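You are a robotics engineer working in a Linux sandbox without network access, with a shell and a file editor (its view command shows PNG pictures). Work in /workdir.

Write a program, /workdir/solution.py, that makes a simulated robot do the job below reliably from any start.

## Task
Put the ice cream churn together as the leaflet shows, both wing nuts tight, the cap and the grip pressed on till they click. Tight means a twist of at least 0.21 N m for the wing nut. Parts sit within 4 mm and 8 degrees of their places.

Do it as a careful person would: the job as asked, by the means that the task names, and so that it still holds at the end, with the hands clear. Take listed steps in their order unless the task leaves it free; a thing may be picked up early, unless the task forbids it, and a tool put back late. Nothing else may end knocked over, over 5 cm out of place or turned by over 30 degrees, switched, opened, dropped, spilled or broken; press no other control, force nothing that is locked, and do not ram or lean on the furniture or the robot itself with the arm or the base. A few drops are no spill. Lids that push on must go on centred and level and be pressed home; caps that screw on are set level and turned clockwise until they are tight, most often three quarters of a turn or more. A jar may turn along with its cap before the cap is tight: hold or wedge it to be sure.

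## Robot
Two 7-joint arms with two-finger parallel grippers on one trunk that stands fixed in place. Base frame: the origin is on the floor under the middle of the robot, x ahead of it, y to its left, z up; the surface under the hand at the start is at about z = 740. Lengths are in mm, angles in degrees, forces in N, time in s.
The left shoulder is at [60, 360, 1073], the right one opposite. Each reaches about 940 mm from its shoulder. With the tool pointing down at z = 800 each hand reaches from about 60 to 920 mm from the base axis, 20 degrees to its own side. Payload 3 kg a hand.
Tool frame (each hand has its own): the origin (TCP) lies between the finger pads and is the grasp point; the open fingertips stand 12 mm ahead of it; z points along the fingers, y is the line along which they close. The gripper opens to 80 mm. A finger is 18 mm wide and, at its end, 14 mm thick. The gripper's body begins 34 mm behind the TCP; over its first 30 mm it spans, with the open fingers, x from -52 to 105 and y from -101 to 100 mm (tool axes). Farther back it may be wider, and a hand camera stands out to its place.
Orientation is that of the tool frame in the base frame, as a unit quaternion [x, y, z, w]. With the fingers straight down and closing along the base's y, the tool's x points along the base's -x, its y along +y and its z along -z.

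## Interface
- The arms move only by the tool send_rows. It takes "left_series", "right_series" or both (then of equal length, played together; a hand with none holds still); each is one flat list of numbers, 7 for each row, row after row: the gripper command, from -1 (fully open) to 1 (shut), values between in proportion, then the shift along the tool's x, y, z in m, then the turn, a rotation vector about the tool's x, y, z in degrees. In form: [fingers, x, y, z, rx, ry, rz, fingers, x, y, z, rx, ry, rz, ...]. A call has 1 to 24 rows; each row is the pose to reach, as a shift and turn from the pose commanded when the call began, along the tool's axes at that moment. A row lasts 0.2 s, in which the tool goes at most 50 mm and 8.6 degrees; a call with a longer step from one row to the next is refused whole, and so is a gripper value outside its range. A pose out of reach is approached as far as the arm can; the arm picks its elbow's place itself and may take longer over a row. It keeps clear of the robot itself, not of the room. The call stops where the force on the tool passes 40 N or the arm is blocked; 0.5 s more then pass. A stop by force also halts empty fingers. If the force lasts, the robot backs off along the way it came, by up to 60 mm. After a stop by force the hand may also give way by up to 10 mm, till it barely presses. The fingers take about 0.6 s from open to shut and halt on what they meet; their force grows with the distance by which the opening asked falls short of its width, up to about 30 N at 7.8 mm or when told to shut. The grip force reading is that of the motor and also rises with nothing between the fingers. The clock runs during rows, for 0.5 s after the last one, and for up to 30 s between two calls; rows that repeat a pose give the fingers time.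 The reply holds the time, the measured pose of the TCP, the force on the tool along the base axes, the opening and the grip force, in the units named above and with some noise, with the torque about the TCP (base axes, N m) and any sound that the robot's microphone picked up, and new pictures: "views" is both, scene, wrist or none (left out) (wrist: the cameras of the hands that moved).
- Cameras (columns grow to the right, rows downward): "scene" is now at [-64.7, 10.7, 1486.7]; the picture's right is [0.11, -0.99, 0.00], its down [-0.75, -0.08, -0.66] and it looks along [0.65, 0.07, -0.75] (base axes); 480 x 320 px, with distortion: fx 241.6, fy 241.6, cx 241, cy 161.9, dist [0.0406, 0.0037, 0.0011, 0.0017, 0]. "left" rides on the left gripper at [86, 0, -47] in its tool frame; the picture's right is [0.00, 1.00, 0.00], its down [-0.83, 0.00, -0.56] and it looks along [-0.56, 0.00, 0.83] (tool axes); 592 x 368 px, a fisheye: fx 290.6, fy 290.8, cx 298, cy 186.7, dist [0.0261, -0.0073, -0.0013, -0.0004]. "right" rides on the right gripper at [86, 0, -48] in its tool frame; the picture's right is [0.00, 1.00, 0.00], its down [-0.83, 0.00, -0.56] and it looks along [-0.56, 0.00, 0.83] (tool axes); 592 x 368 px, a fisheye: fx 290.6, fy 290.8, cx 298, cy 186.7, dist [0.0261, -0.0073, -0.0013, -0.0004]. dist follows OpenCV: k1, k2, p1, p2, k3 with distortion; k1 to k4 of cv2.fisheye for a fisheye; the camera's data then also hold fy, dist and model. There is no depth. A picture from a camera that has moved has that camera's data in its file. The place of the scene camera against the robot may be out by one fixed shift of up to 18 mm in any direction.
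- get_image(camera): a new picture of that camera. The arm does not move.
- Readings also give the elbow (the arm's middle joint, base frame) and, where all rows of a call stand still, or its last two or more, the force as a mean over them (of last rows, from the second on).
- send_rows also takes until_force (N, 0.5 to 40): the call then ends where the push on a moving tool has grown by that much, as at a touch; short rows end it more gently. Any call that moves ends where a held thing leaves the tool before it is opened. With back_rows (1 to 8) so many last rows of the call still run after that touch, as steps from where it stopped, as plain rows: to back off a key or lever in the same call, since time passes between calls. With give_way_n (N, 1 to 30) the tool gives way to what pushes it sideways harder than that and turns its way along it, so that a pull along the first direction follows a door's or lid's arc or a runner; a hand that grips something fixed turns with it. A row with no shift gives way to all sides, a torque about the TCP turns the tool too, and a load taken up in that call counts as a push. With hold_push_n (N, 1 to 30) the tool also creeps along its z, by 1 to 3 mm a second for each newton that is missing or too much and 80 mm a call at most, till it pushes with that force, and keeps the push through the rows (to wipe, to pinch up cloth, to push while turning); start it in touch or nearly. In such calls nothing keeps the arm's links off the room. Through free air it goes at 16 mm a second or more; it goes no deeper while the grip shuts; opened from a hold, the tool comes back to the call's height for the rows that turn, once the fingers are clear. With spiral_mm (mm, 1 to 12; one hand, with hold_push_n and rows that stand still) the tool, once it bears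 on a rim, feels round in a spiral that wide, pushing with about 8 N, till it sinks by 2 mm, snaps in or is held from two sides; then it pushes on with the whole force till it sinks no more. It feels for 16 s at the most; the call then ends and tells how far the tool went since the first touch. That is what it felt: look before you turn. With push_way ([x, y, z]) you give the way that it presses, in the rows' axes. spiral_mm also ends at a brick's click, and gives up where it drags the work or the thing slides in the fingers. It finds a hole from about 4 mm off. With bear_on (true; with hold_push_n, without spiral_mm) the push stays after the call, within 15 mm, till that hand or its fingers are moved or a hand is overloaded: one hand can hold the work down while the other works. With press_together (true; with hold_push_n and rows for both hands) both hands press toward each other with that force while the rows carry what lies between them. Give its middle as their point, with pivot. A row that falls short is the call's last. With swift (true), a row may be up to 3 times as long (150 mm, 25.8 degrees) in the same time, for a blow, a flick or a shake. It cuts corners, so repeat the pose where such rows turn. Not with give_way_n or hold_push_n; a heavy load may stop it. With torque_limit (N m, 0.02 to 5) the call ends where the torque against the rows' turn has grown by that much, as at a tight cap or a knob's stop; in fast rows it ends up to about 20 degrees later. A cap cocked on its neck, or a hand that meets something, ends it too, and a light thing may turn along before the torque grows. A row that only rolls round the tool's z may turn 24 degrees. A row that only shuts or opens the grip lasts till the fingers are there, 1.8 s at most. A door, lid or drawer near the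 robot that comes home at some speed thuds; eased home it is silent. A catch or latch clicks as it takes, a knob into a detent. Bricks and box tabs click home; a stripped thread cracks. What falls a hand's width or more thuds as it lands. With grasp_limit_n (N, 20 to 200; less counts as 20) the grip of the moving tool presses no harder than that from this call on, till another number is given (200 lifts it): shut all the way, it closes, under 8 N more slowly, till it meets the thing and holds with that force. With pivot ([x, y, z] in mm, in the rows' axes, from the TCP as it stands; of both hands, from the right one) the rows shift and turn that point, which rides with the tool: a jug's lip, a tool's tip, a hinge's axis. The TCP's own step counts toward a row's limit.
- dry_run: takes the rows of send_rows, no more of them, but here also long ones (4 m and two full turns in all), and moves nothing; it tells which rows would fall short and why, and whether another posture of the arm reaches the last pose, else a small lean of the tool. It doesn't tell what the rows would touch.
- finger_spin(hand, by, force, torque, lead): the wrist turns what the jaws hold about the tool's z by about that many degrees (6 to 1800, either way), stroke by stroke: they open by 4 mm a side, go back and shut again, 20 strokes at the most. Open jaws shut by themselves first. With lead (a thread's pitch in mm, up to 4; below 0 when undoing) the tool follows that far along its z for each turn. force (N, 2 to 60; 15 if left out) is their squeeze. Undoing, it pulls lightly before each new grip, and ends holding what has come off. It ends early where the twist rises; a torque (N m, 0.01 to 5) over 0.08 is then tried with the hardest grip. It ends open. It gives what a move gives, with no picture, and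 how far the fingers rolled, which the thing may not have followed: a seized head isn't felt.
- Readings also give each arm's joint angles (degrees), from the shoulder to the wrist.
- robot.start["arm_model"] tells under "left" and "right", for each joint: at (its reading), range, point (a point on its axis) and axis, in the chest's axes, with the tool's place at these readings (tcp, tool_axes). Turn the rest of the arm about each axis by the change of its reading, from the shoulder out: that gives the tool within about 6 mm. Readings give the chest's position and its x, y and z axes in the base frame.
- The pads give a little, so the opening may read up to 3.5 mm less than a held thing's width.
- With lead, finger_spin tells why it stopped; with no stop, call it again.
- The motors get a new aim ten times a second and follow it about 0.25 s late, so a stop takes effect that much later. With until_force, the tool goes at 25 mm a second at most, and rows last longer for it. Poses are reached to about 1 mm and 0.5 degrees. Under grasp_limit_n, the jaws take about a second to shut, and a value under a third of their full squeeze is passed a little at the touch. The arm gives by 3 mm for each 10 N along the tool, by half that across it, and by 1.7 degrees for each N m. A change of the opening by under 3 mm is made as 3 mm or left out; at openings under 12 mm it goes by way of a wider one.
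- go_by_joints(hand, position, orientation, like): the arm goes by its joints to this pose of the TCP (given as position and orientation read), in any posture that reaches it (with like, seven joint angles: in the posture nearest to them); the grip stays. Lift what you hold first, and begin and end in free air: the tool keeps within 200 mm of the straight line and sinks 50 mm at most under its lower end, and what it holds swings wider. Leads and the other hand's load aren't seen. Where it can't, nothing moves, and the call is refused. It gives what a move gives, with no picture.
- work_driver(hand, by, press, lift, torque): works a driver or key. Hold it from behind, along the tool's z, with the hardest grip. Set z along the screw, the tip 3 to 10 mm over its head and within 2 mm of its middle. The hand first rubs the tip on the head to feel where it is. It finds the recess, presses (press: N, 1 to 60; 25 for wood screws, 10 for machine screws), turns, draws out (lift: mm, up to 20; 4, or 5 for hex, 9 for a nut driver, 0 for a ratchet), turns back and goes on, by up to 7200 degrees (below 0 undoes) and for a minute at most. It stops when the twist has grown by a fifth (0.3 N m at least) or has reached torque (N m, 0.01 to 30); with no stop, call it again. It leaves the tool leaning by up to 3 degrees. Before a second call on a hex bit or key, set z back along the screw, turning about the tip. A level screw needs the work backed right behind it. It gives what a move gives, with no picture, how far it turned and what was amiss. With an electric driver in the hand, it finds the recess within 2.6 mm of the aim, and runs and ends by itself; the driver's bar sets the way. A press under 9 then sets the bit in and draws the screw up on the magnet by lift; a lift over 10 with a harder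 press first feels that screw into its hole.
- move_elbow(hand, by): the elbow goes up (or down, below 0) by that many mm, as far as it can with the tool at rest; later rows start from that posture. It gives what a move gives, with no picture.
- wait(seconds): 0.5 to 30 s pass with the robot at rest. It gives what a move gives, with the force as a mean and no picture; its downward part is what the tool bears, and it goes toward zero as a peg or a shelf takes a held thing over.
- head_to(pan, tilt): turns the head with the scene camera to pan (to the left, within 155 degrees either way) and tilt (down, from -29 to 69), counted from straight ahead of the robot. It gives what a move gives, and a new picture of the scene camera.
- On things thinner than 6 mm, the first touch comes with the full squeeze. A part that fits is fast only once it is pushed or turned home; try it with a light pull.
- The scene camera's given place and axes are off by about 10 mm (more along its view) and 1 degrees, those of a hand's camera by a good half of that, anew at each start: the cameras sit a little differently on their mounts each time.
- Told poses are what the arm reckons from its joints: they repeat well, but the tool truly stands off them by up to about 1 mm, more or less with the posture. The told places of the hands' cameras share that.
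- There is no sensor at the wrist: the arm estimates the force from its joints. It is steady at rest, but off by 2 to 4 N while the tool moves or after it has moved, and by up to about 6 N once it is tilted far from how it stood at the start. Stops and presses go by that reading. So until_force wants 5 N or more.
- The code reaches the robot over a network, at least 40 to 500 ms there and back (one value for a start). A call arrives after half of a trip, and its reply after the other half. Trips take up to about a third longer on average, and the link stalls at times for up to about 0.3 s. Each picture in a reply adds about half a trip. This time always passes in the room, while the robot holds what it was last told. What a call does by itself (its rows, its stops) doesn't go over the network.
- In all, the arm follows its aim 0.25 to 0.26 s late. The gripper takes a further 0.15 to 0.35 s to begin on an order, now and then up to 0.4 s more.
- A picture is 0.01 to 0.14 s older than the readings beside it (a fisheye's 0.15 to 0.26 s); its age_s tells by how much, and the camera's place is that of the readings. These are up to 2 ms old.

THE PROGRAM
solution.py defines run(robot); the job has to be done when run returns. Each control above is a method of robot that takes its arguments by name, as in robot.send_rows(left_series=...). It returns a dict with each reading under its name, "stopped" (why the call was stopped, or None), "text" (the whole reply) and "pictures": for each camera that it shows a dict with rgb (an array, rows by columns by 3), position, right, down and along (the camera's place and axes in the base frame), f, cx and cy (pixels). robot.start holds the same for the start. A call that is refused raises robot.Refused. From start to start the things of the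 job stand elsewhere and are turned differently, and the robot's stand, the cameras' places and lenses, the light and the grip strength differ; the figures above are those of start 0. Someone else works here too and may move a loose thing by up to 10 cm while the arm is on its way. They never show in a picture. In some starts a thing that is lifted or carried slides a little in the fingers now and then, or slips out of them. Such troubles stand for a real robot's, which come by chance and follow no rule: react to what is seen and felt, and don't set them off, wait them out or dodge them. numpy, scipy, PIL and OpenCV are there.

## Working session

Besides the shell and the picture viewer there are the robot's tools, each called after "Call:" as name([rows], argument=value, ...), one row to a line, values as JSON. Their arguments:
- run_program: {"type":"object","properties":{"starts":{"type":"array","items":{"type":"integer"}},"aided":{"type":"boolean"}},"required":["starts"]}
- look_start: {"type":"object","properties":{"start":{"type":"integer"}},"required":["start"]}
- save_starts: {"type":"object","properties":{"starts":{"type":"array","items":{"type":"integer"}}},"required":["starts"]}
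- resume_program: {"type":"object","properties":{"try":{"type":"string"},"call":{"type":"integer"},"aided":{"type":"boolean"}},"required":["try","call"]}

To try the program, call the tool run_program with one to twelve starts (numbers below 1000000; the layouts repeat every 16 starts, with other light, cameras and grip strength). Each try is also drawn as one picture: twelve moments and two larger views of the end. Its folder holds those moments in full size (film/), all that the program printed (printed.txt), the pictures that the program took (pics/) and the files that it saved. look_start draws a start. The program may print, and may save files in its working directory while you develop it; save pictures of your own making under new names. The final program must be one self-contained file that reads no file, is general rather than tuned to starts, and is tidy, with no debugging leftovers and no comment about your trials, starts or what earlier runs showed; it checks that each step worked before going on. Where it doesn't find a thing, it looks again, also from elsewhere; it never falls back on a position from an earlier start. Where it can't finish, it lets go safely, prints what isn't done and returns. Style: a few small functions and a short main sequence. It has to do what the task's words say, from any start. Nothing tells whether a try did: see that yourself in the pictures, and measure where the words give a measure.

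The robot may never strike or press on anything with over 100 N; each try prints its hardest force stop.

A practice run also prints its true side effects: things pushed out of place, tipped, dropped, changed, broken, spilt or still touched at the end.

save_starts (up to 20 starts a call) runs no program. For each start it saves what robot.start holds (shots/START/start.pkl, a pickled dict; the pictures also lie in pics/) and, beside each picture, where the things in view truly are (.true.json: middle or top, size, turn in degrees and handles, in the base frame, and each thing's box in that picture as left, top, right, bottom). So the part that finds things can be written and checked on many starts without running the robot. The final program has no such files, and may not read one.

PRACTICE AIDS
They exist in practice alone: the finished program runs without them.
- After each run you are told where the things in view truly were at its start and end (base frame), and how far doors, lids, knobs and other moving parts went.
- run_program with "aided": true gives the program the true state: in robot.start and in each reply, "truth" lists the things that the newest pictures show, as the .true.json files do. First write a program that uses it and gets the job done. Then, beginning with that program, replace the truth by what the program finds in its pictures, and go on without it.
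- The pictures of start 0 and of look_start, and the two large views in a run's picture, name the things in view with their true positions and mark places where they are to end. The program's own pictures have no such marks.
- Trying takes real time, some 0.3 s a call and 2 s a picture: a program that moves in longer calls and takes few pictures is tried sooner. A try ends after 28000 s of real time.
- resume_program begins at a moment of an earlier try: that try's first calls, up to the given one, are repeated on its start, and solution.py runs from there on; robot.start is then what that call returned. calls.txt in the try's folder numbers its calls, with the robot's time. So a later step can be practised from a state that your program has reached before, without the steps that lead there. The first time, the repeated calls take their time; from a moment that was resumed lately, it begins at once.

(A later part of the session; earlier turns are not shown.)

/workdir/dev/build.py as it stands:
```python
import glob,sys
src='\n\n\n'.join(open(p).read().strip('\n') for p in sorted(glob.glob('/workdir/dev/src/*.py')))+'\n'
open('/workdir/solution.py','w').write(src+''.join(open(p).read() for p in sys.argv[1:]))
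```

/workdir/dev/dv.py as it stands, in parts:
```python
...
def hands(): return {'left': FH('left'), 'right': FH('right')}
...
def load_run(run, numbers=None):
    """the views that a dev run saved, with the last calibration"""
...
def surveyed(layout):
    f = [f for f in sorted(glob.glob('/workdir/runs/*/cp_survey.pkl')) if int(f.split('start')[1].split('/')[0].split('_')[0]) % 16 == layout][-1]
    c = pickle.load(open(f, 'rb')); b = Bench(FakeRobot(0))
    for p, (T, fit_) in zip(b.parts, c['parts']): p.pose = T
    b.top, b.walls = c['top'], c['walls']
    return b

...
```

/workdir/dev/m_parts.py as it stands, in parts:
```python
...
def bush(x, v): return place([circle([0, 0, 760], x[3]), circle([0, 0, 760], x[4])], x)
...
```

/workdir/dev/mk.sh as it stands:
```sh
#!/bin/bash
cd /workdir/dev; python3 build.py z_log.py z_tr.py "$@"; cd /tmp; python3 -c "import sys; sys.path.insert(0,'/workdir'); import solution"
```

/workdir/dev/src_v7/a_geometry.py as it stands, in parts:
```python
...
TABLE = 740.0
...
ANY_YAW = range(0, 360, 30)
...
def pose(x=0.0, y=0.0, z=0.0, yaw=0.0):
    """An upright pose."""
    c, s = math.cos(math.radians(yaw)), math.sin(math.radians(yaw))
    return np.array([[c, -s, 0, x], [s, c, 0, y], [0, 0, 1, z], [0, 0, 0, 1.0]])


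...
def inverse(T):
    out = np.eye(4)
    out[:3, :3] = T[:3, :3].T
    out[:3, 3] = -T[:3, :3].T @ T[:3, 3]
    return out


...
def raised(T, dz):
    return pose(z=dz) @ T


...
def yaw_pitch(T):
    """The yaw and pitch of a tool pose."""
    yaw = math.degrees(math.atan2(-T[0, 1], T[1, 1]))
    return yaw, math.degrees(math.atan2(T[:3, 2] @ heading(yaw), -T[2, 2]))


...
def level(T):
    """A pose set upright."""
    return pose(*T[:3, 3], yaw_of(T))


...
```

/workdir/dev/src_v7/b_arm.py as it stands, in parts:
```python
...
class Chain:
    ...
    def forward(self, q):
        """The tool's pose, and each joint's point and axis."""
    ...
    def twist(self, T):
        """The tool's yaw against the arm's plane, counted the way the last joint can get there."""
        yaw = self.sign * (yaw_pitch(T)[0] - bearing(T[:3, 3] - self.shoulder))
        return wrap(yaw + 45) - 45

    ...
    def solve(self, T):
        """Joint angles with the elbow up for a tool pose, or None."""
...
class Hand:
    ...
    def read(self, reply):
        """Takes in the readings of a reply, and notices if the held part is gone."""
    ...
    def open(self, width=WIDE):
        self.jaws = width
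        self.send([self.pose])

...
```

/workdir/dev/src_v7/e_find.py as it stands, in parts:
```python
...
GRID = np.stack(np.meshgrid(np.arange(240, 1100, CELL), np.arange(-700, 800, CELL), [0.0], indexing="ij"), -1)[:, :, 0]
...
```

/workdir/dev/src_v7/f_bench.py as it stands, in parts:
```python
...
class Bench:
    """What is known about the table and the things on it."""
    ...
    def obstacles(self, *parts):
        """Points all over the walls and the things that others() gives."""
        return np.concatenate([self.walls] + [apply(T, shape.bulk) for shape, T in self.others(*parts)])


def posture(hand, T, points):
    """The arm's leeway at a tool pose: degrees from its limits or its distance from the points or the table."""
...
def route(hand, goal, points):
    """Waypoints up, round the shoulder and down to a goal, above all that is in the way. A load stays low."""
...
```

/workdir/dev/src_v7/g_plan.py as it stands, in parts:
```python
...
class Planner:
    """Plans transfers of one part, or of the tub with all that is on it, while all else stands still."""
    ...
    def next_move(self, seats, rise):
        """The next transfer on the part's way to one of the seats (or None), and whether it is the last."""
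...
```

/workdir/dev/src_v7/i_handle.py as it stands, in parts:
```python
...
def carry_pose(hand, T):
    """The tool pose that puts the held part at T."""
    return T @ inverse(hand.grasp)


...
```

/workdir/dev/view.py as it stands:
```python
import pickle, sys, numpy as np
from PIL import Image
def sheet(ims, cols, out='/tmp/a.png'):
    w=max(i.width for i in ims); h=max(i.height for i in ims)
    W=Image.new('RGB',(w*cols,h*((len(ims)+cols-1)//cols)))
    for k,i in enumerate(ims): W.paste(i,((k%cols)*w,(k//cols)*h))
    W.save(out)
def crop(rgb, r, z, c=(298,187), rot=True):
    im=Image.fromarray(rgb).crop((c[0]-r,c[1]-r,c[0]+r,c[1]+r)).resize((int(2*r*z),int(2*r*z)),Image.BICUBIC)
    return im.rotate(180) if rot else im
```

```bash
cd /workdir/dev; cat dv.py | head -60; cat z_log.py | head -80
```

```text
import pickle, time, glob, sys, os, json
from PIL import Image
from view import sheet
for f in sorted(glob.glob('/workdir/dev/src/[a-y]_*.py')): exec(compile(open(f).read(), f, 'exec'))
np.set_printoptions(precision=2, suppress=True, linewidth=200)
class FH:
    def __init__(s, side): s.side = side; s.mount = np.zeros(6); s.load = None; s.table_tint = None
def mkview(d, H):
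    h = H[d['side']]; h.pose = d['pose']; h.width = d['width']; h.load = None
    v = View(d['pic'], h)
    if h.table_tint is None:
        t = v.tint()[0][v.open_mask() > 0]; h.table_tint = complex(np.median(t.real), np.median(t.imag))
    return v
def hands(): return {'left': FH('left'), 'right': FH('right')}
NAMES = {'churn tub': 'tub', 'cream can': 'can', 'churn dasher': 'dasher', 'can lid': 'lid', 'churn yoke': 'yoke', 'bearing bush': 'bush', 'churn crank': 'crank', 'wing nut': 'nut', 'shaft cap': 'cap', 'crank grip': 'grip'}
def shape_of(n): return globals()[n.upper()]
def true_pose(t):
    n = NAMES[t['name']]; S = shape_of(n)
    R = pose(yaw=t['yaw']) @ (turn([0, -t['tilt'], 0]) if n == 'grip' else turn([t['tilt'], 0, 0]))
    return pose(*(np.array(t['centre']) - R[:3, :3] @ S.middle + (0.5 * UP if n in ('can', 'cap', 'grip') else 0))) @ R
def truth_of(s):
    tr = {}
    for f in glob.glob(f'/workdir/shots/{s}/pics/*.true.json'):
        j = json.load(open(f))
        for t in (j if isinstance(j, list) else j['things']):
            if t['name'] in NAMES: tr[(t['name'], tuple(t['centre']))] = t
    return list(tr.values())
def overlay(v, items, z=400, pad=10, others=(), box=None):
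    uv = np.concatenate([v.edges(S, T, others)[1] for S, T in items] + [np.zeros((0, 2))])
    if box is None:
        if not len(uv): return Image.new('RGB', (z, z))
        lo = np.maximum(uv.min(0) - pad, 0).astype(int); hi = np.minimum(uv.max(0) + pad, [592, 368]).astype(int)
    else: lo, hi = np.array(box[:2]), np.array(box[2:])
    im = v.rgb[lo[1]:hi[1], lo[0]:hi[0]]; k = z / max(im.shape[:2])
    im = cv2.resize(im, None, fx=k, fy=k, interpolation=cv2.INTER_CUBIC)
    for p in (uv - lo + 0.5) * k - 0.5: cv2.circle(im, (int(p[0] * 16), int(p[1] * 16)), 16, (255, 0, 255), -1, cv2.LINE_AA, 4)
    return Image.fromarray(im).rotate(180)
def load8(s, run='008', mounts=True):
    o = pickle.load(open(f'/workdir/runs/{run}_start{s}/over.pkl', 'rb')); H = hands()
    over = [mkview(d, H) for d in o['over']]; cal = [mkview(d, H) for d in o['cal']]
    if mounts:
        for k, m in pickle.load(open('/workdir/dev/mounts.pkl', 'rb'))[s].items(): H[k].mount = m
    return o, H, over, cal
def close13():
    c = pickle.load(open('/workdir/runs/004_start13/close.pkl', 'rb')); st = pickle.load(open('/workdir/shots/13/start.pkl', 'rb'))
    H = hands(); H['right'].mount = np.array([-0.72, -1.13, -5.48, 0.02, -0.18, -0.31])
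    if os.path.exists('/workdir/dev/m13.npy'): H['left'].mount = np.load('/workdir/dev/m13.npy')
    def told(p):
        T = np.eye(4); T[:3, :3] = np.array([p['right'], p['down'], p['along']]).T; T[:3, 3] = p['position']; return T
    cam = {}
    for s in H:
        T = np.eye(4); T[:3, :3] = Rotation.from_quat(st[s + '_orientation']).as_matrix(); T[:3, 3] = st[s + '_position']
        cam[s] = inverse(T) @ told(st['pictures'][s]); mkview(dict(side=s, pic=st['pictures'][s], pose=T, width=80), H)
    V = {}
    for k, ps in c.items():
        side = 'left' if k in ('dasher', 'dasher_b', 'lid', 'bush', 'nut') else 'right'
        V[k] = [mkview(dict(side=side, pic=p, pose=told(p) @ inverse(cam[side]), width=80), H) for p in ps]
    V['dasher'] += V.pop('dasher_b'); V['bush'] = V['bush'][:1]
    P = {}
    for t in truth_of(13):


# ---- DEV ONLY
import pickle, time as _time, sys as _sys, functools, traceback
np.set_printoptions(precision=1, suppress=True, linewidth=200)
_LOG = open('log.txt', 'w'); _NV = [0]; _T0 = _time.time(); _B = []; _CALLS = [0]; _LAST = [None]; _HP = []
def _fmt(x):
    if isinstance(x, (float, np.floating)): return '%.2f' % x
    if isinstance(x, np.ndarray) and x.shape == (4, 4): return '<%.1f %.1f %.1f y%.1f l%.1f>' % (*x[:3, 3], bearing(x[:3, 0]), lean(x))
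    if isinstance(x, Part): return x.name
    if isinstance(x, Hand): return x.side
    if isinstance(x, Transfer): return 'Tr(%s yp%s w%.0f goal%s)' % (x.hand.side, np.round(yaw_pitch(x.goal @ x.tool)), x.hold.width, _fmt(x.goal)) + ' c%.0f' % x.cost
    if isinstance(x, tuple): return '(' + ' '.join(map(_fmt, x)) + ')'
    return str(x)
def log(*a):
    t = max([h.reply['time_s'] for h in _B[0].hands]) if _B else 0
    print('%.0f #%d v%d' % (t, _CALLS[0], _NV[0] - 1), *map(_fmt, a), file=_LOG, flush=True)
class _Proxy:
    def __init__(s, robot): s._r = robot; s.start = robot.start; s.Refused = robot.Refused
    def __getattr__(s, n):
        f = getattr(s._r, n)
        def g(**k):
            if _CALLS[0] > 2200 or _time.time() - _T0 > 5000: raise RuntimeError('watchdog')
            r = f(**k); _CALLS[0] += 1; _LAST[0] = r
            extra = [l for l in r['text'].split('\n') if l and not l.startswith(('left_', 'right_', 'time_s', 'chest', 'head ', 'pictures', 'views', 'left joints allow', 'right joints allow', 'stopped in', 'hardest press', 'stops so far'))]
            hp = [l for l in r['text'].split('\n') if l.startswith(('hardest press', 'stops so far'))]
            if hp and hp != _HP: _HP[:] = hp; log('   PRESS', _sys._getframe(3).f_code.co_name, '|'.join(hp)[:200])
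            if r.get('stopped') or extra:
                side = 'left' if 'left_series' in k or k.get('hand') == 'left' else 'right'
                log('   >', n, (r.get('stopped') or '').split(';')[0][8:110], '|'.join(extra)[:300], 'F', np.array(r.get(side + '_contact_force', 0)), 'z', r.get(side + '_position', [0] * 3)[2])
            return r
        return g
def _state(b): return dict(clicks=[h.clicks for h in b.hands], fell=[p.fell for p in b.parts], parts=[(p.pose, p.fitted) for p in b.parts], mount=[h.mount for h in b.hands], tint=[h.table_tint for h in b.hands])
_look = Hand.look
def _look2(self):
    v = _look(self); pic = dict(self.reply['pictures'][self.side]); pic['rgb'] = cv2.imencode('.png', pic['rgb'])[1]
    d = dict(pic=pic, pose=self.pose, width=self.width, side=self.side, t=self.reply['time_s'], by=_sys._getframe(1).f_code.co_name,
             load=_B[0].parts.index(self.load) if self.load else None, state=_state(_B[0]), truth=self.reply.get('truth'))
    v.number = _NV[0]; _NV[0] += 1
    pickle.dump(d, open('v%03d.pkl' % v.number, 'wb'))
    return v
Hand.look = _look2
_binit = Bench.__init__
def _binit2(self, robot): _binit(self, _Proxy(robot)); _B[:] = [self]
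Bench.__init__ = _binit2
def checkpoint(b, name):
    pickle.dump(dict(_state(b), top=b.top, walls=b.walls, fingers=[h.jaws for h in b.hands], calls=_CALLS[0], at=[h.pose for h in b.hands],
                     loads=[(b.parts.index(h.load), h.grasp) if h.load else None for h in b.hands]), open(f'cp_{name}.pkl', 'wb'))
    log('CHECKPOINT', name, 'real %.0f' % (_time.time() - _T0))
def restore(robot, path):
    b = Bench(robot); c = pickle.load(open('/workdir/runs/' + path + '.pkl', 'rb'))
    for p, (T, f) in zip(b.parts, c['parts']): p.pose, p.fitted = T, f
    for h, m, t, f, l in zip(b.hands, c['mount'], c['tint'], c['fingers'], c['loads']):
        h.mount, h.table_tint, h.jaws = m, t, f
        if l: h.hold(b.parts[l[0]], l[1])
    assert all(np.linalg.norm(h.pose - T) < 1.5 for h, T in zip(b.hands, c['at'])), 'replay diverged'
    for h, n in zip(b.hands, c.get('clicks', [int(b.cap.fitted), 0])): h.clicks = n
    b.top, b.walls, _CALLS[0] = c['top'], c['walls'], c['calls']
    return b
def trace(name, show=lambda a, k, r: ()):
    f = globals()[name]
    @functools.wraps(f)
    def g(*a, **k):
        try: r = f(*a, **k)
        except Failed as e: log(name, 'FAILED', e); raise
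        log(name, *[x for x in a if isinstance(x, (Part, Hand))], '->', r, *show(a, k, r)); return r
    globals()[name] = g
def _g(h): return np.r_[h.grasp[:3, 3], turn_of(h.grasp @ turn([0, 180, 0]))].round(2).tolist() if h.load else None
for _n, _s in dict(roomier_place=None, find_again=lambda a, k, r: (a[1].pose,), approach=lambda a, k, r: (a[1].pose,), take=lambda a, k, r: ('w', a[2].hand.width),
                   measure_load=lambda a, k, r: (_g(a[0]),), set_down=None, find=None).items():
    if _n in globals(): trace(_n, *([_s] if _s else []))
```

```bash
cd /workdir/runs; grep -l -E "leant" 05[0-9]_*/log.txt 06*_*/log.txt 04[5-9]_*/log.txt | tr '\n' ' '; echo; grep -h -E "leant" 05[0-9]_*/log.txt 06*_*/log.txt 04[5-9]_*/log.txt | cut -c1-250
```

```text
052_start85/log.txt 060_start12/log.txt 061_start119/log.txt 
1189 #586 v153    > send_rows in row 2 (right hand): the arm was blocked (forearm on something outside) the right forearm leant on something, up to 46 N F [ 0.8 -1.6  0.3] z 784.10
1191 #587 v153    > send_rows  the right forearm leant on something, up to 12 N F [ 1.4 -1.   0.6] z 785.00
195 #62 v21    > send_rows in row 4 (left hand): the arm was blocked the left wrist leant on something, up to 19 N F [-0.9  2.2  1.1] z 966.90
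1118 #519 v134    > send_rows in row 16 (left hand): the arm was blocked (forearm on something outside) the left forearm leant on something, up to 35 N F [0.7 2.2 1. ] z 791.70
```

```bash
cd /workdir/dev; sed -n 60,120p dv.py; grep -n -B8 -A6 "forearm on something outside) the right" ../runs/052_start85/log.txt | cut -c1-200
```

```text
    for t in truth_of(13):
        if NAMES[t['name']] != 'nut' or t['centre'][0] > 700: P[NAMES[t['name']]] = true_pose(t)
    return H, V, P
class FakeRobot:
    def __init__(s, start): s.start = pickle.load(open(f'/workdir/shots/{start}/start.pkl', 'rb'))
def true_bench(s):
    b = Bench(FakeRobot(s)); nuts = list(b.nuts)
    tr = truth_of(s)
    if s < 12:
        o, H, over, cal = load8(s); tr = o['truth']
    for t in tr:
        n = NAMES.get(t['name'])
        if n is None: continue
        p = nuts.pop(0) if n == 'nut' else getattr(b, n); p.pose = true_pose(t)
        if n == 'grip': p.pose = p.pose @ pose(yaw=90 if (p.pose @ pose(yaw=90))[2, 1] > 0 else -90)
    if s < 12: b.map_table(over + cal)
    return b
class LP: pass
def load_run(run, numbers=None):
    """the views that a dev run saved, with the last calibration"""
    fs = sorted(glob.glob(f'/workdir/runs/{run}/v*.pkl')); H = hands(); V = {}
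    last = pickle.load(open(fs[-1], 'rb'))['state']; b = Bench(FakeRobot(0))
    for h, m, t in zip(H.values(), last['mount'], last['tint']): h.mount, h.table_tint = m, t
    for f in fs:
        k = int(f[-7:-4])
        if numbers is not None and k not in numbers: continue
        d = pickle.load(open(f, 'rb')); d['pic']['rgb'] = cv2.imdecode(d['pic']['rgb'], 1); v = mkview(d, H)
        v.d = d; v.poses = [p for p, _ in d['state']['parts']]
        if d['load'] is not None: v.load = [(b.parts[d['load']].shape, v.poses[d['load']])]
        V[k] = v
    return V, H, b
def surveyed(layout):
    f = [f for f in sorted(glob.glob('/workdir/runs/*/cp_survey.pkl')) if int(f.split('start')[1].split('/')[0].split('_')[0]) % 16 == layout][-1]
    c = pickle.load(open(f, 'rb')); b = Bench(FakeRobot(0))
    for p, (T, fit_) in zip(b.parts, c['parts']): p.pose = T
    b.top, b.walls = c['top'], c['walls']
    return b

class _X:
    def on_level(self, pixels, z):
        """Where the rays through the pixels meet a level plane."""
        m = (np.asarray(pixels, float) - self.centre) / self.focal
        angle = bent = np.hypot(m[..., 0], m[..., 1]) + 1e-9
        for _ in range(5):
            angle = bent / np.polyval(self.lens, angle ** 2)
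        rays = np.concatenate([m * (np.sin(angle) / bent)[..., None], np.cos(angle)[..., None]], -1)
        rays = rays @ self.camera[:3, :3].T
        return self.eye + rays * ((z - self.eye[2]) / np.minimum(rays[..., 2], -0.05))[..., None]

View.on_level=_X.on_level
301-1154 #579 v150 set_down right -> None
302-1154 #579 v150 plan grip <700.9 -153.6 740.0 y-150.0 l0.0> (Tr(right yp[60.  0.] w25 goal<554.4 9.4 906.9 y-120.3 l0.0>) c14 True)
303-1159 #581 v151 find_again grip -> False <697.5 -142.5 751.9 y-163.1 l90.0>
304-1159 #581 v151 approach grip -> False <697.5 -142.5 751.9 y-163.1 l90.0>
305-1159 #581 v151 take grip -> False w 36.70
306-1159 #581 v151 plan grip <697.5 -142.5 751.9 y-163.1 l90.0> (Tr(right yp[-60. -60.] w25 goal<700.6 -153.4 743.0 y-137.6 l20.0>) c380 False)
307-1185 #583 v152 find_again grip -> True <697.1 -142.2 751.7 y-164.6 l90.0>
308-1189 #586 v153    PRESS _send2 hardest press of base, trunk or arm so far: 45 N|stops so far: 1
309:1189 #586 v153    > send_rows in row 2 (right hand): the arm was blocked (forearm on something outside) the right forearm leant on something, up to 46 N F [ 0.8 -1.6  0.3] z 784.10
310-1191 #587 v153    > send_rows  the right forearm leant on something, up to 12 N F [ 1.4 -1.   0.6] z 785.00
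311-1193 #588 v154 approach grip -> False <697.2 -142.6 751.9 y-164.5 l90.0>
312-1193 #588 v154 take grip -> False w 36.70
313-1193 #588 v154 plan grip <697.2 -142.6 751.9 y-164.5 l90.0> (Tr(right yp[-60.   0.] w25 goal<683.8 -128.8 752.5 y30.0 l90.0>) c252 False)
314-1222 #591 v155 find_again grip -> True <697.1 -142.4 752.0 y-163.1 l90.0>
315-1229 #595 v157 approach grip -> True <697.5 -142.7 752.8 y-162.8 l90.0>
```

```bash
cd /workdir/dev; cat > t_119.py <<'E'
exec(open('dv.py').read())
V, H, b = load_run('061_start119', {133, 134, 135})
c = pickle.load(open('/workdir/runs/061_start119/cp_survey.pkl', 'rb')); b.top, b.walls = c['top'], c['walls']
v = V[134]
for p, (T, f) in zip(b.parts, v.d['state']['parts']): p.pose, p.fitted = T, f
h = b.hands[0]; h.pose = v.d['pose']; h.width = v.d['width']; h.jaws = 0
h.load = b.bush; h.grasp = inverse(h.pose) @ b.bush.pose
print('pose', h.pose[:3,3], yaw_pitch(h.pose), 'twist', h.chain.twist(h.pose))
pts = b.obstacles()
def show(T):
    q = h.chain.solve(T)
    if q is None: print(T[:3,3], np.round(yaw_pitch(T)), None); return
    balls = h.chain.balls(q); D = cdist(balls, pts); i, j = np.unravel_index(D.argmin(), D.shape)
    print(T[:3,3].round(), np.round(yaw_pitch(T)), 'post %.0f' % posture(h, T, pts), 'q', q.round(), 'ball', i, balls[i].round(), 'gap %.0f' % (D.min() - 52), pts[j].round(), 'elbow', h.chain.forward(q)[1][3].round())
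show(V[133].d['pose']); show(h.pose)
b.bush.pose = V[133].poses[b.parts.index(b.bush)]
h.load = None
seats = [level(b.dasher.pose @ pose(0, 0, 121.7, yaw)) for yaw in ANY_YAW]
tr, last = Planner(b, b.bush).next_move(seats, 105)
print(tr.cost, tr.goal[:3,3], yaw_pitch(tr.goal @ tr.tool))
h.load = b.bush
for T in route(h, carry_pose(h, raised(tr.goal, 40)), pts): show(T)
E
python3 t_119.py
```

```text
pose [554.2 284.6 770.5] (-119.7995754027037, 29.881000266178027) twist -111.13619534093681
[554. 284. 756.] [-120.   30.] post 29 q [  -5.   34.    7.  123.   33.   43. -147.] ball 7 [568. 281. 992.] gap 98 [563. 202. 865.] elbow [ 303.  370. 1290.]
[554. 285. 770.] [-120.   30.] post 31 q [  -5.   31.    7.  124.   33.   45. -146.] ball 7 [ 566.  282. 1007.] gap 111 [563. 202. 865.] elbow [ 295.  369. 1300.]
314.7981222604617 [670.2  438.53 760.62] (-90.00000000000003, -44.99999999999998)
[554. 285. 790.] [-120.   30.] post 33 q [  -4.   29.    6.  125.   33.   47. -145.] ball 9 [595. 356. 934.] gap 119 [570. 202. 865.] elbow [ 284.  367. 1311.]
[573. 303. 790.] [-116.   19.] post 22 q [  -3.   28.    6.  127.   26.   36. -135.] ball 7 [ 548.  270. 1024.] gap 121 [556. 202. 865.] elbow [ 279.  362. 1315.]
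[592. 323. 800.] [-111.    8.] post 15 q [  -0.   26.    3.  128.   14.   29. -121.] ball 7 [ 528.  264. 1021.] gap 118 [542. 200. 865.] elbow [ 273.  356. 1320.]
[609. 344. 800.] [-107.   -2.] post 11 q [   3.   27.   -1.  127.   -4.   25. -102.] ball 7 [ 511.  270. 1003.] gap 106 [535. 198. 865.] elbow [ 278.  351. 1316.]
[626. 367. 800.] [-103.  -13.] post 12 q [  7.  29.  -6. 124. -22.  26. -81.] ball 7 [507. 285. 988.] gap 102 [535. 198. 865.] elbow [ 285.  343. 1309.]
[642. 391. 800.] [-99. -24.] post 18 q [ 10.  32. -10. 119. -37.  32. -65.] ball 7 [515. 297. 978.] gap 99 [542. 200. 865.] elbow [ 295.  334. 1298.]
[657. 416. 800.] [-94. -34.] post 26 q [ 12.  36. -12. 113. -46.  40. -54.] ball 7 [532. 301. 966.] gap 91 [549. 202. 865.] elbow [ 308.  325. 1283.]
[670. 442. 780.] [-90. -45.] post 34 q [ 13.  43. -13. 106. -52.  49. -46.] ball 7 [555. 302. 932.] gap 68 [556. 202. 865.] elbow [ 331.  315. 1249.]
[670. 442. 798.] [-90. -45.] post 36 q [ 13.  41. -12. 107. -52.  50. -47.] ball 7 [555. 300. 948.] gap 77 [556. 202. 865.] elbow [ 324.  317. 1260.]
```

```bash
cd /workdir/dev; cat > e29.py <<'E'
def run(robot):
    s = robot.start
    print(s['text'][:1500])
    b = Bench(robot); h = b.hands[0]
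    print(h.joints, h.pose[:3,3], yaw_pitch(h.pose)); print(h.chain.balls(h.joints).round())
    robot.get_image(camera='scene')
E
./mk.sh e29.py; sed -n 238,247p ../runs/061_start119/log.txt | cut -c1-160; sed -n 505,520p ../runs/061_start119/calls.txt
```

```text
1040 #497 v126 seated left -> False
1063 #506 v130 find -> None
1063 #506 v130 look_for -> None <554.8 285.3 760.1 y-0.0 l180.0>
1063 #506 v130 plan bush <554.8 285.3 760.1 y-0.0 l180.0> (Tr(left yp[-90. -45.] w32 goal<670.2 438.5 760.6 y8.5 l105.0>) c315 False)
1105 #511 v131 find_again bush -> True <554.5 285.7 759.9 y-0.0 l180.0>
1113 #515 v133 approach bush -> True <554.6 286.4 760.2 y-0.0 l180.0>
1115 #516 v133 shut 30.60
1118 #518 v134 measure_load left -> 0.66 [-0.72, -0.72, -4.63, 76.45, -132.37, -20.3]
1118 #518 v134 take bush -> True w 30.60
1118 #519 v134    PRESS _send2 stops so far: 1
505 1061.8 s send_rows
506 1062.7 s send_rows
507 1095.9 s send_rows
508 1101.8 s send_rows
509 1102.9 s send_rows
510 1104.0 s move_elbow
511 1104.9 s send_rows
512 1108.6 s send_rows
513 1109.6 s send_rows
514 1112.3 s send_rows
515 1113.3 s send_rows
516 1115.4 s send_rows
517 1116.7 s send_rows
518 1117.7 s send_rows
519 1122.4 s send_rows
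520 1126.2 s send_rows
```

Call:
resume_program(try="061_start119", call=519)

```text
start 119: the program ran to its end; ended at 1123 s after 1 calls; force stops 0; side effects: churn bush is still touched; picture: runs/062_start119/film.png
truly, at the start (base frame, mm): churn tub middle [560.0, 122.0, 822.0], turned -177.0 degrees; cream can middle [700.0, 349.0, 792.0], turned 118.0 degrees; churn dasher middle [705.0, 480.0, 824.0], turned 21.0 degrees; can lid middle [355.0, 263.0, 752.0], turned -59.0 degrees; churn yoke middle [612.0, -139.0, 746.0], turned 173.0 degrees; bearing bush middle [444.0, 504.0, 750.0], turned -44.0 degrees; churn crank middle [369.0, 109.0, 759.0], turned -45.0 degrees; wing nut middle [771.0, -239.0, 746.0], turned 78.0 degrees; wing nut middle [657.0, -245.0, 746.0], turned -44.0 degrees; shaft cap middle [760.0, -72.0, 748.0], turned -19.0 degrees; crank grip middle [531.0, -19.0, 752.0], turned 3.0 degrees; leaflet middle [914.0, 69.0, 873.0], turned -94.0 degrees
truly, at the end (base frame, mm): churn tub middle [560.0, 120.0, 822.0], turned -179.0 degrees; cream can middle [560.0, 121.0, 806.0], turned 121.0 degrees; churn dasher middle [560.0, 120.0, 842.0], turned -88.0 degrees; can lid middle [560.0, 120.0, 865.0], turned -88.0 degrees; churn yoke middle [560.0, 120.0, 886.0], turned -179.0 degrees; bearing bush middle [668.0, 441.0, 790.0], turned 145.0 degrees; churn crank middle [369.0, 109.0, 759.0], turned -45.0 degrees; wing nut middle [655.0, 122.0, 902.0], turned -94.0 degrees; wing nut middle [465.0, 119.0, 902.0], turned 108.0 degrees; shaft cap middle [760.0, -72.0, 748.0], turned -19.0 degrees; crank grip middle [531.0, -19.0, 752.0], turned 3.0 degrees; leaflet middle [914.0, 69.0, 873.0], turned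 -94.0 degrees
time_s: 1122.4
left_position: [667.3, 435.0, 791.7]
left_orientation: [0.667, 0.656, 0.254, -0.244]
left_contact_force: [0.7, 2.2, 1.0]
left_torque: [-0.2, 0.19, 0.05]
left_grip_width: 30.6
left_grip_force: 41.5
left_joint angles: [55.8, 64.8, -56.7, 111.3, 17.0, 34.4, -89.6]
left_elbow: [289.1, 146.1, 1167.0]
right_position: [350.8, -510.7, 1098.7]
right_orientation: [-0.002, 1.0, 0.002, 0.002]
right_contact_force: [1.5, -1.6, 1.0]
right_torque: [0.17, 0.37, 0.0]
right_grip_width: 80.0
right_grip_force: 0.1
right_joint angles: [-11.1, -43.1, -14.2, 152.2, -9.9, 70.2, -18.4]
right_elbow: [-98.8, -349.0, 1358.0]
left joints allow a turn about the tool's z of: [160.0, -230.0]
the left forearm leant on something, up to 35 N
chest position: [0.0, -0.1, 1073.1]
chest axes: [[1.0, 0.0, 0.0], [0.0, 1.0, 0.0], [0.0, 0.0, 1.0]]
head pan, tilt: [11.1, 49.1]
stops so far: 1
stopped in row 16 (left hand): the arm was blocked (forearm on something outside); the commanded pose is now the measured one
[ 55.8  64.8 -56.7 111.3  17.   34.4 -89.6] [667.3 435.  791.7] (-91.12007324009805, -41.259604228935935)
[[ 576.  300.  947.]
 [ 525.  273.  986.]
 [ 475.  246. 1024.]
 [ 425.  219. 1062.]
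 [ 375.  192. 1101.]
 [ 577.  357.  997.]
 [ 526.  311. 1019.]
 [ 574.  244.  898.]
 [ 525.  236.  953.]
 [ 665.  326.  916.]
 [ 663.  283.  965.]]
```

```bash
cd /workdir/runs; grep -n -B6 -A4 "leant" 060_start12/log.txt | cut -c1-200; grep -h "hardest press" 0[45]*_*/log.txt 06*_*/log.txt | cut -c1-150 | head; grep -l "hardest press" 0[45]*_*/log.txt 06*_*/log.txt
```

```text
8-147 #46 v17    > send_rows in row 14 (left hand): the force on the tool changed by as much as was asked  F [-1.7  2.2  4.3] z 785.70
9-153 #48 v17 set_down left -> None
10-183 #59 v21 find -> None
11-183 #59 v21 TUMBLED can <600.7 435.2 780.6 y-149.9 l90.0> [0. 1. 0.]
12-183 #59 v21 plan can <600.7 435.2 780.6 y-149.9 l90.0> (Tr(left yp[-90.  15.] w3 goal<648.0 -201.9 746.9 y0.0 l10.0>) c158 False)
13-195 #62 v21    PRESS _send2 stops so far: 1
14:195 #62 v21    > send_rows in row 4 (left hand): the arm was blocked the left wrist leant on something, up to 19 N F [-0.9  2.2  1.1] z 966.90
15-197 #62 v21 approach FAILED the left hand did not arrive (stopped in row 4 (left hand): the arm was blocked; the commanded pose is now the measured one)
16-197 #62 v21 take FAILED the left hand did not arrive (stopped in row 4 (left hand): the arm was blocked; the commanded pose is now the measured one)
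17-197 #62 v21 NOT RECOVERED Failed('the left hand did not arrive (stopped in row 4 (left hand): the arm was blocked; the commanded pose is now the measured one)')
18-222 #71 v25 find -> None
1189 #586 v153    PRESS _send2 hardest press of base, trunk or arm so far: 45 N|stops so far: 1
052_start85/log.txt
```

Call:
resume_program(try="060_start12", call=62)

```text
start 12: the program ran to its end; ended at 197 s after 1 calls; force stops 0; side effects: none; picture: runs/063_start12/film.png
truly, at the start (base frame, mm): churn tub middle [671.0, 53.0, 822.0], turned -92.0 degrees; cream can middle [718.0, 271.0, 792.0], turned -116.0 degrees; churn dasher middle [714.0, 408.0, 824.0], turned 169.0 degrees; can lid middle [472.0, 338.0, 752.0], turned 79.0 degrees; churn yoke middle [817.0, -258.0, 746.0], turned -147.0 degrees; bearing bush middle [573.0, 245.0, 750.0], turned 95.0 degrees; churn crank middle [451.0, -120.0, 759.0], turned -13.0 degrees; wing nut middle [421.0, -49.0, 746.0], turned 9.0 degrees; wing nut middle [711.0, -107.0, 746.0], turned -39.0 degrees; shaft cap middle [594.0, -322.0, 748.0], turned -60.0 degrees; crank grip middle [545.0, -129.0, 752.0], turned 8.0 degrees
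truly, at the end (base frame, mm): churn tub middle [671.0, 53.0, 822.0], turned -92.0 degrees; cream can middle [574.0, 478.0, 779.0], turned 30.0 degrees; churn dasher middle [714.0, 408.0, 824.0], turned 169.0 degrees; can lid middle [472.0, 338.0, 752.0], turned 79.0 degrees; churn yoke middle [817.0, -258.0, 746.0], turned -147.0 degrees; bearing bush middle [573.0, 245.0, 750.0], turned 95.0 degrees; churn crank middle [451.0, -120.0, 759.0], turned -13.0 degrees; wing nut middle [421.0, -49.0, 746.0], turned 9.0 degrees; wing nut middle [711.0, -107.0, 746.0], turned -39.0 degrees; shaft cap middle [594.0, -322.0, 748.0], turned -60.0 degrees; crank grip middle [545.0, -129.0, 752.0], turned 8.0 degrees
time_s: 196.8
left_position: [510.4, 601.1, 966.9]
left_orientation: [0.689, -0.556, 0.363, 0.29]
left_contact_force: [-0.9, 2.2, 1.1]
left_torque: [-0.31, 0.21, 0.02]
left_grip_width: 16.2
left_grip_force: 0.2
left_joint angles: [-23.1, 20.1, -22.9, 114.4, 50.0, 90.0, 34.5]
left_elbow: [213.1, 459.9, 1344.1]
right_position: [349.8, -509.9, 1100.0]
right_orientation: [-0.002, 1.0, 0.003, -0.002]
right_contact_force: [-1.5, -1.3, -2.5]
right_torque: [0.13, -0.03, 0.0]
right_grip_width: 80.0
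right_grip_force: 0.2
right_joint angles: [-15.4, -42.5, -10.4, 152.1, -7.2, 70.4, -20.8]
right_elbow: [-91.9, -333.9, 1361.0]
left joints allow a turn about the tool's z of: [240.0, -80.0]
the left wrist leant on something, up to 19 N
chest position: [0.0, -0.0, 1073.1]
chest axes: [[1.0, 0.0, 0.0], [0.0, 1.0, 0.0001], [0.0, -0.0001, 1.0]]
head pan, tilt: [6.7, 47.3]
stops so far: 1
stopped in row 4 (left hand): the arm was blocked; the commanded pose is now the measured one
[-23.1  20.1 -22.9 114.4  50.   90.   34.5] [510.4 601.1 966.9] (102.3166430702701, -55.37901645106383)
[[ 433.  716. 1144.]
 [ 395.  672. 1179.]
 [ 356.  627. 1214.]
 [ 318.  582. 1249.]
 [ 279.  537. 1284.]
 [ 368.  727. 1109.]
 [ 351.  678. 1155.]
 [ 499.  706. 1179.]
 [ 438.  665. 1202.]
 [ 481.  734. 1060.]
 [ 469.  786. 1097.]]
```

```bash
cd /workdir/dev; ls ../runs/063_start12/pics; python3 - <<'E'
from PIL import Image
import glob
ims=[]
for s in range(16):
    f=glob.glob(f'/workdir/shots/{s}/pics/*scene.png')
    if f: ims.append(Image.open(f[0]).resize((360,240)))
    else: ims.append(Image.new('RGB',(360,240)))
W=Image.new('RGB',(1440,960))
for i,im in enumerate(ims): W.paste(im,((i%4)*360,(i//4)*240))
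W.save('/tmp/all16.png')
E
```

```text
085_scene.json
085_scene.png
```

View /tmp/all16.png

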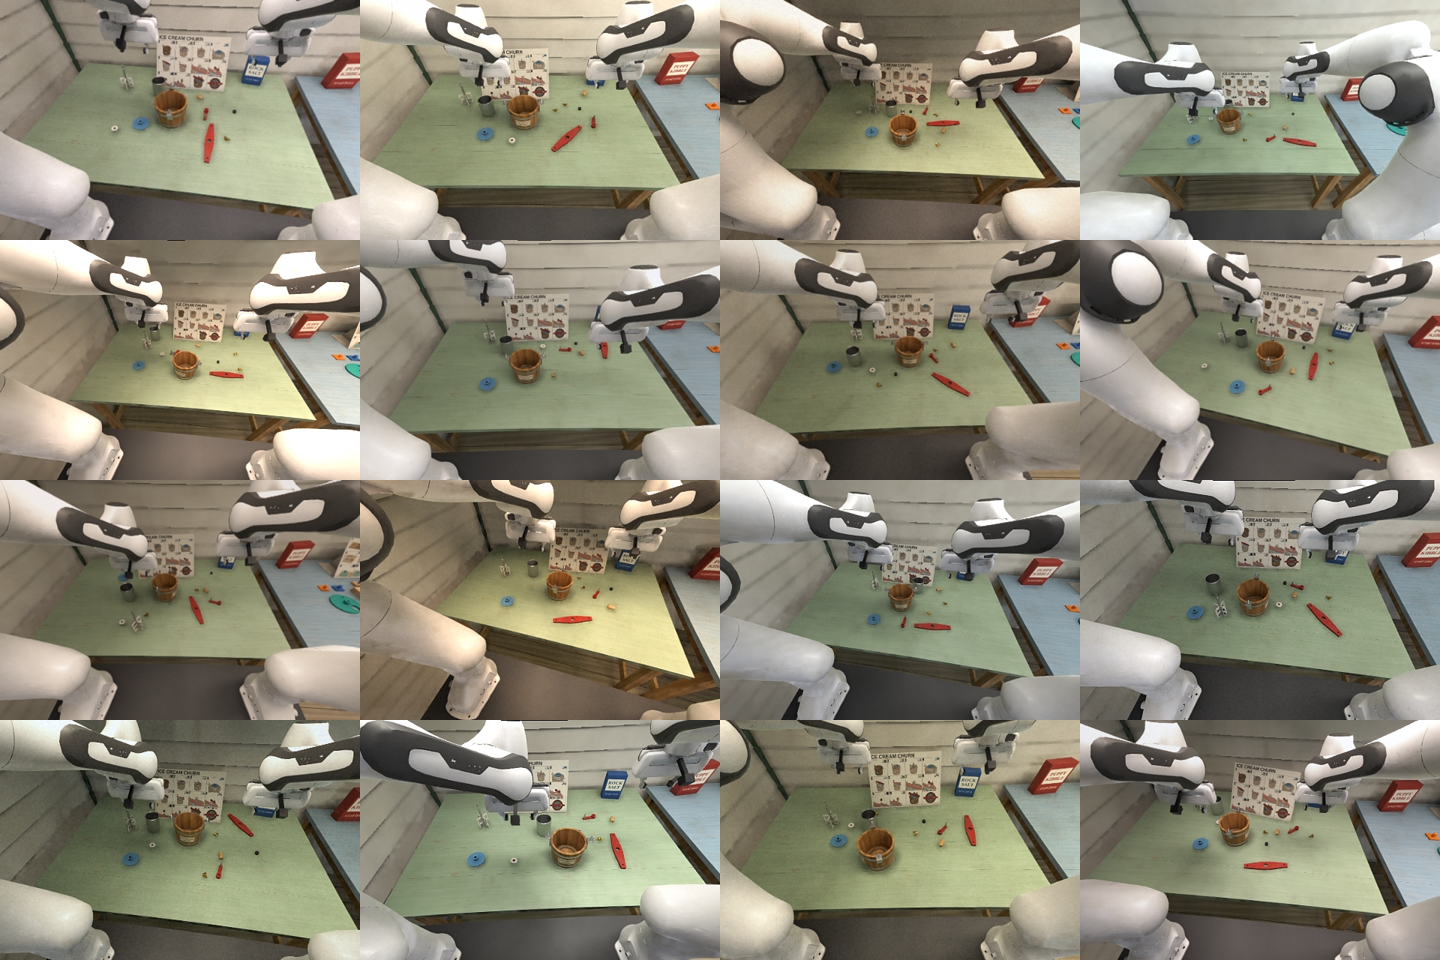

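View /workdir/runs/063_start12/film.png

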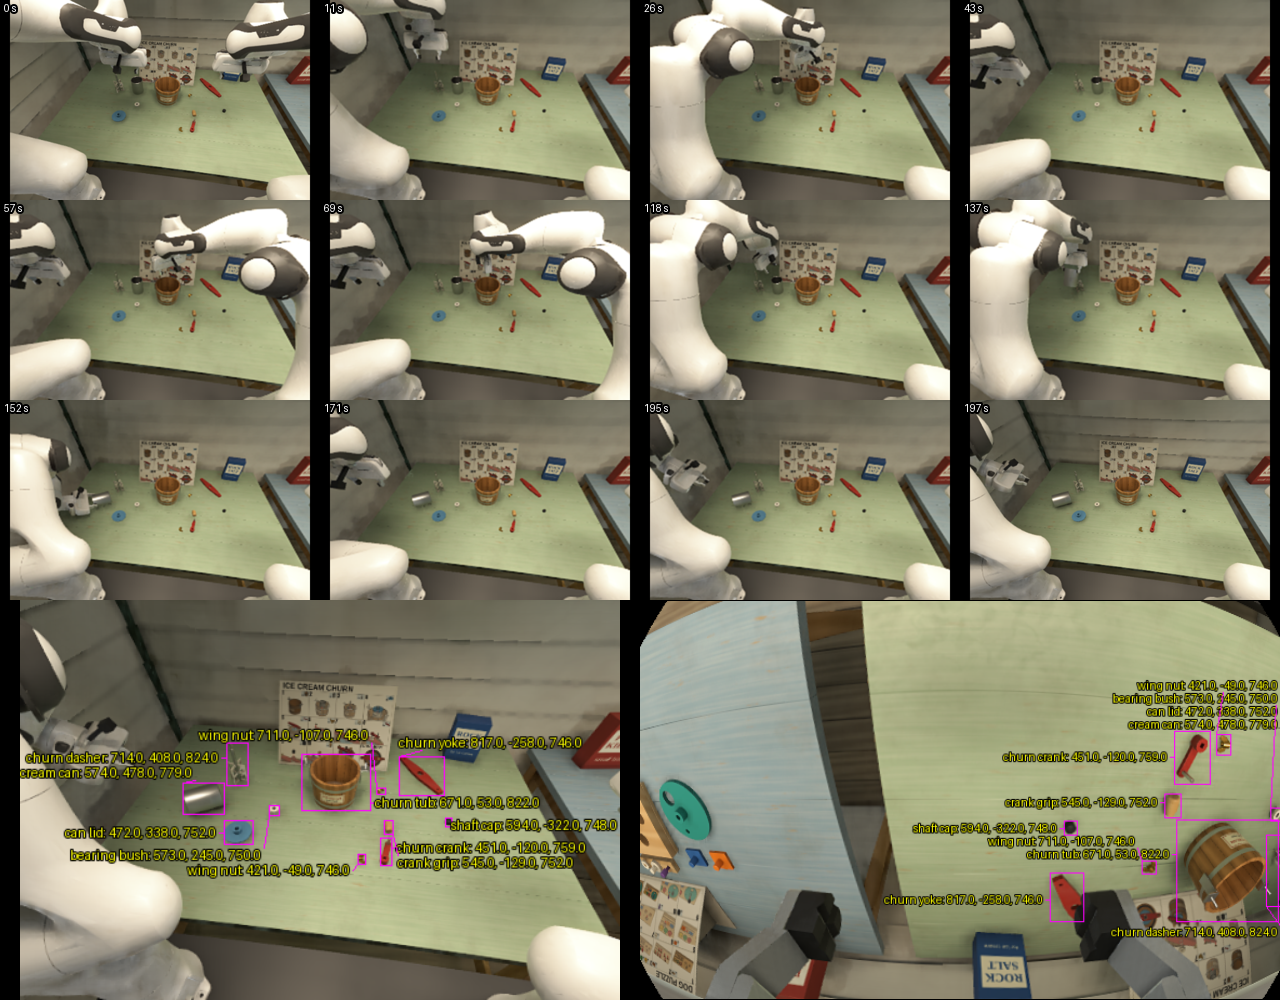

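```bash
cd /workdir/dev; cat > t_side.py <<'E'
exec(open('dv.py').read())
ims = []
for l in range(16):
    b = surveyed(l); top = b.top
    im = np.dstack([top * 120] * 3).astype(np.uint8)
    for p in b.walls[b.walls[:, 2] == TABLE]:
        im[int((p[0] - 240) / 4), int((p[1] + 700) / 4)] = (255, 60, 60)
    ims.append(im[::-1, ::-1])
    w = b.walls[b.walls[:, 2] == TABLE]
    rows = [GRID[i, np.flatnonzero(top[i])[[0, -1]], 1] for i in (40, 70, 100, 130) if top[i].any()]
    print(l, 'y range at x=400,520,640,760', [r.tolist() for r in rows], 'wall y max', w[:, 1].max())
Image.fromarray(np.vstack([np.hstack([np.pad(i, ((2,2),(2,2),(0,0)), constant_values=255) for i in ims[k*4:k*4+4]]) for k in range(4)])).save('/tmp/tops.png')
E
python3 t_side.py
```

```text
0 y range at x=400,520,640,760 [[-512.0, 780.0], [-512.0, 780.0], [-516.0, 780.0], [-516.0, 780.0]] wall y max 364.0
1 y range at x=400,520,640,760 [[-560.0, 780.0], [-564.0, 780.0], [-564.0, 780.0], [-564.0, 780.0]] wall y max 616.0
2 y range at x=400,520,640,760 [[-684.0, 668.0], [-684.0, 668.0], [-684.0, 664.0], [-684.0, 664.0]] wall y max 688.0
3 y range at x=400,520,640,760 [[-560.0, 780.0], [-564.0, 780.0], [-564.0, 780.0], [-564.0, 780.0]] wall y max 352.0
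4 y range at x=400,520,640,760 [[-684.0, 664.0], [-684.0, 664.0], [-684.0, 664.0], [-684.0, 668.0]] wall y max 712.0
5 y range at x=400,520,640,760 [[-684.0, 664.0], [-684.0, 664.0], [-684.0, 664.0], [-684.0, 664.0]] wall y max 704.0
6 y range at x=400,520,640,760 [[-684.0, 664.0], [-684.0, 668.0], [-684.0, 672.0], [-684.0, 672.0]] wall y max 696.0
7 y range at x=400,520,640,760 [[-512.0, 780.0], [-512.0, 780.0], [-516.0, 780.0], [-516.0, 780.0]] wall y max 392.0
8 y range at x=400,520,640,760 [[-556.0, 780.0], [-564.0, 780.0], [-568.0, 780.0], [-568.0, 780.0]] wall y max 492.0
9 y range at x=400,520,640,760 [[-512.0, 780.0], [-512.0, 780.0], [-516.0, 780.0], [-516.0, 780.0]] wall y max 292.0
10 y range at x=400,520,640,760 [[-564.0, 780.0], [-564.0, 780.0], [-572.0, 780.0], [-572.0, 780.0]] wall y max 396.0
11 y range at x=400,520,640,760 [[-564.0, 780.0], [-568.0, 780.0], [-568.0, 780.0], [-564.0, 780.0]] wall y max 404.0
12 y range at x=400,520,640,760 [[-612.0, 712.0], [-616.0, 716.0], [-616.0, 716.0], [-620.0, 716.0]] wall y max 744.0
13 y range at x=400,520,640,760 [[-684.0, 616.0], [-684.0, 620.0], [-684.0, 616.0], [-684.0, 616.0]] wall y max 640.0
14 y range at x=400,520,640,760 [[-620.0, 716.0], [-616.0, 712.0], [-612.0, 712.0], [-612.0, 712.0]] wall y max 752.0
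15 y range at x=400,520,640,760 [[-512.0, 780.0], [-516.0, 780.0], [-516.0, 780.0], [-516.0, 780.0]] wall y max 344.0
```

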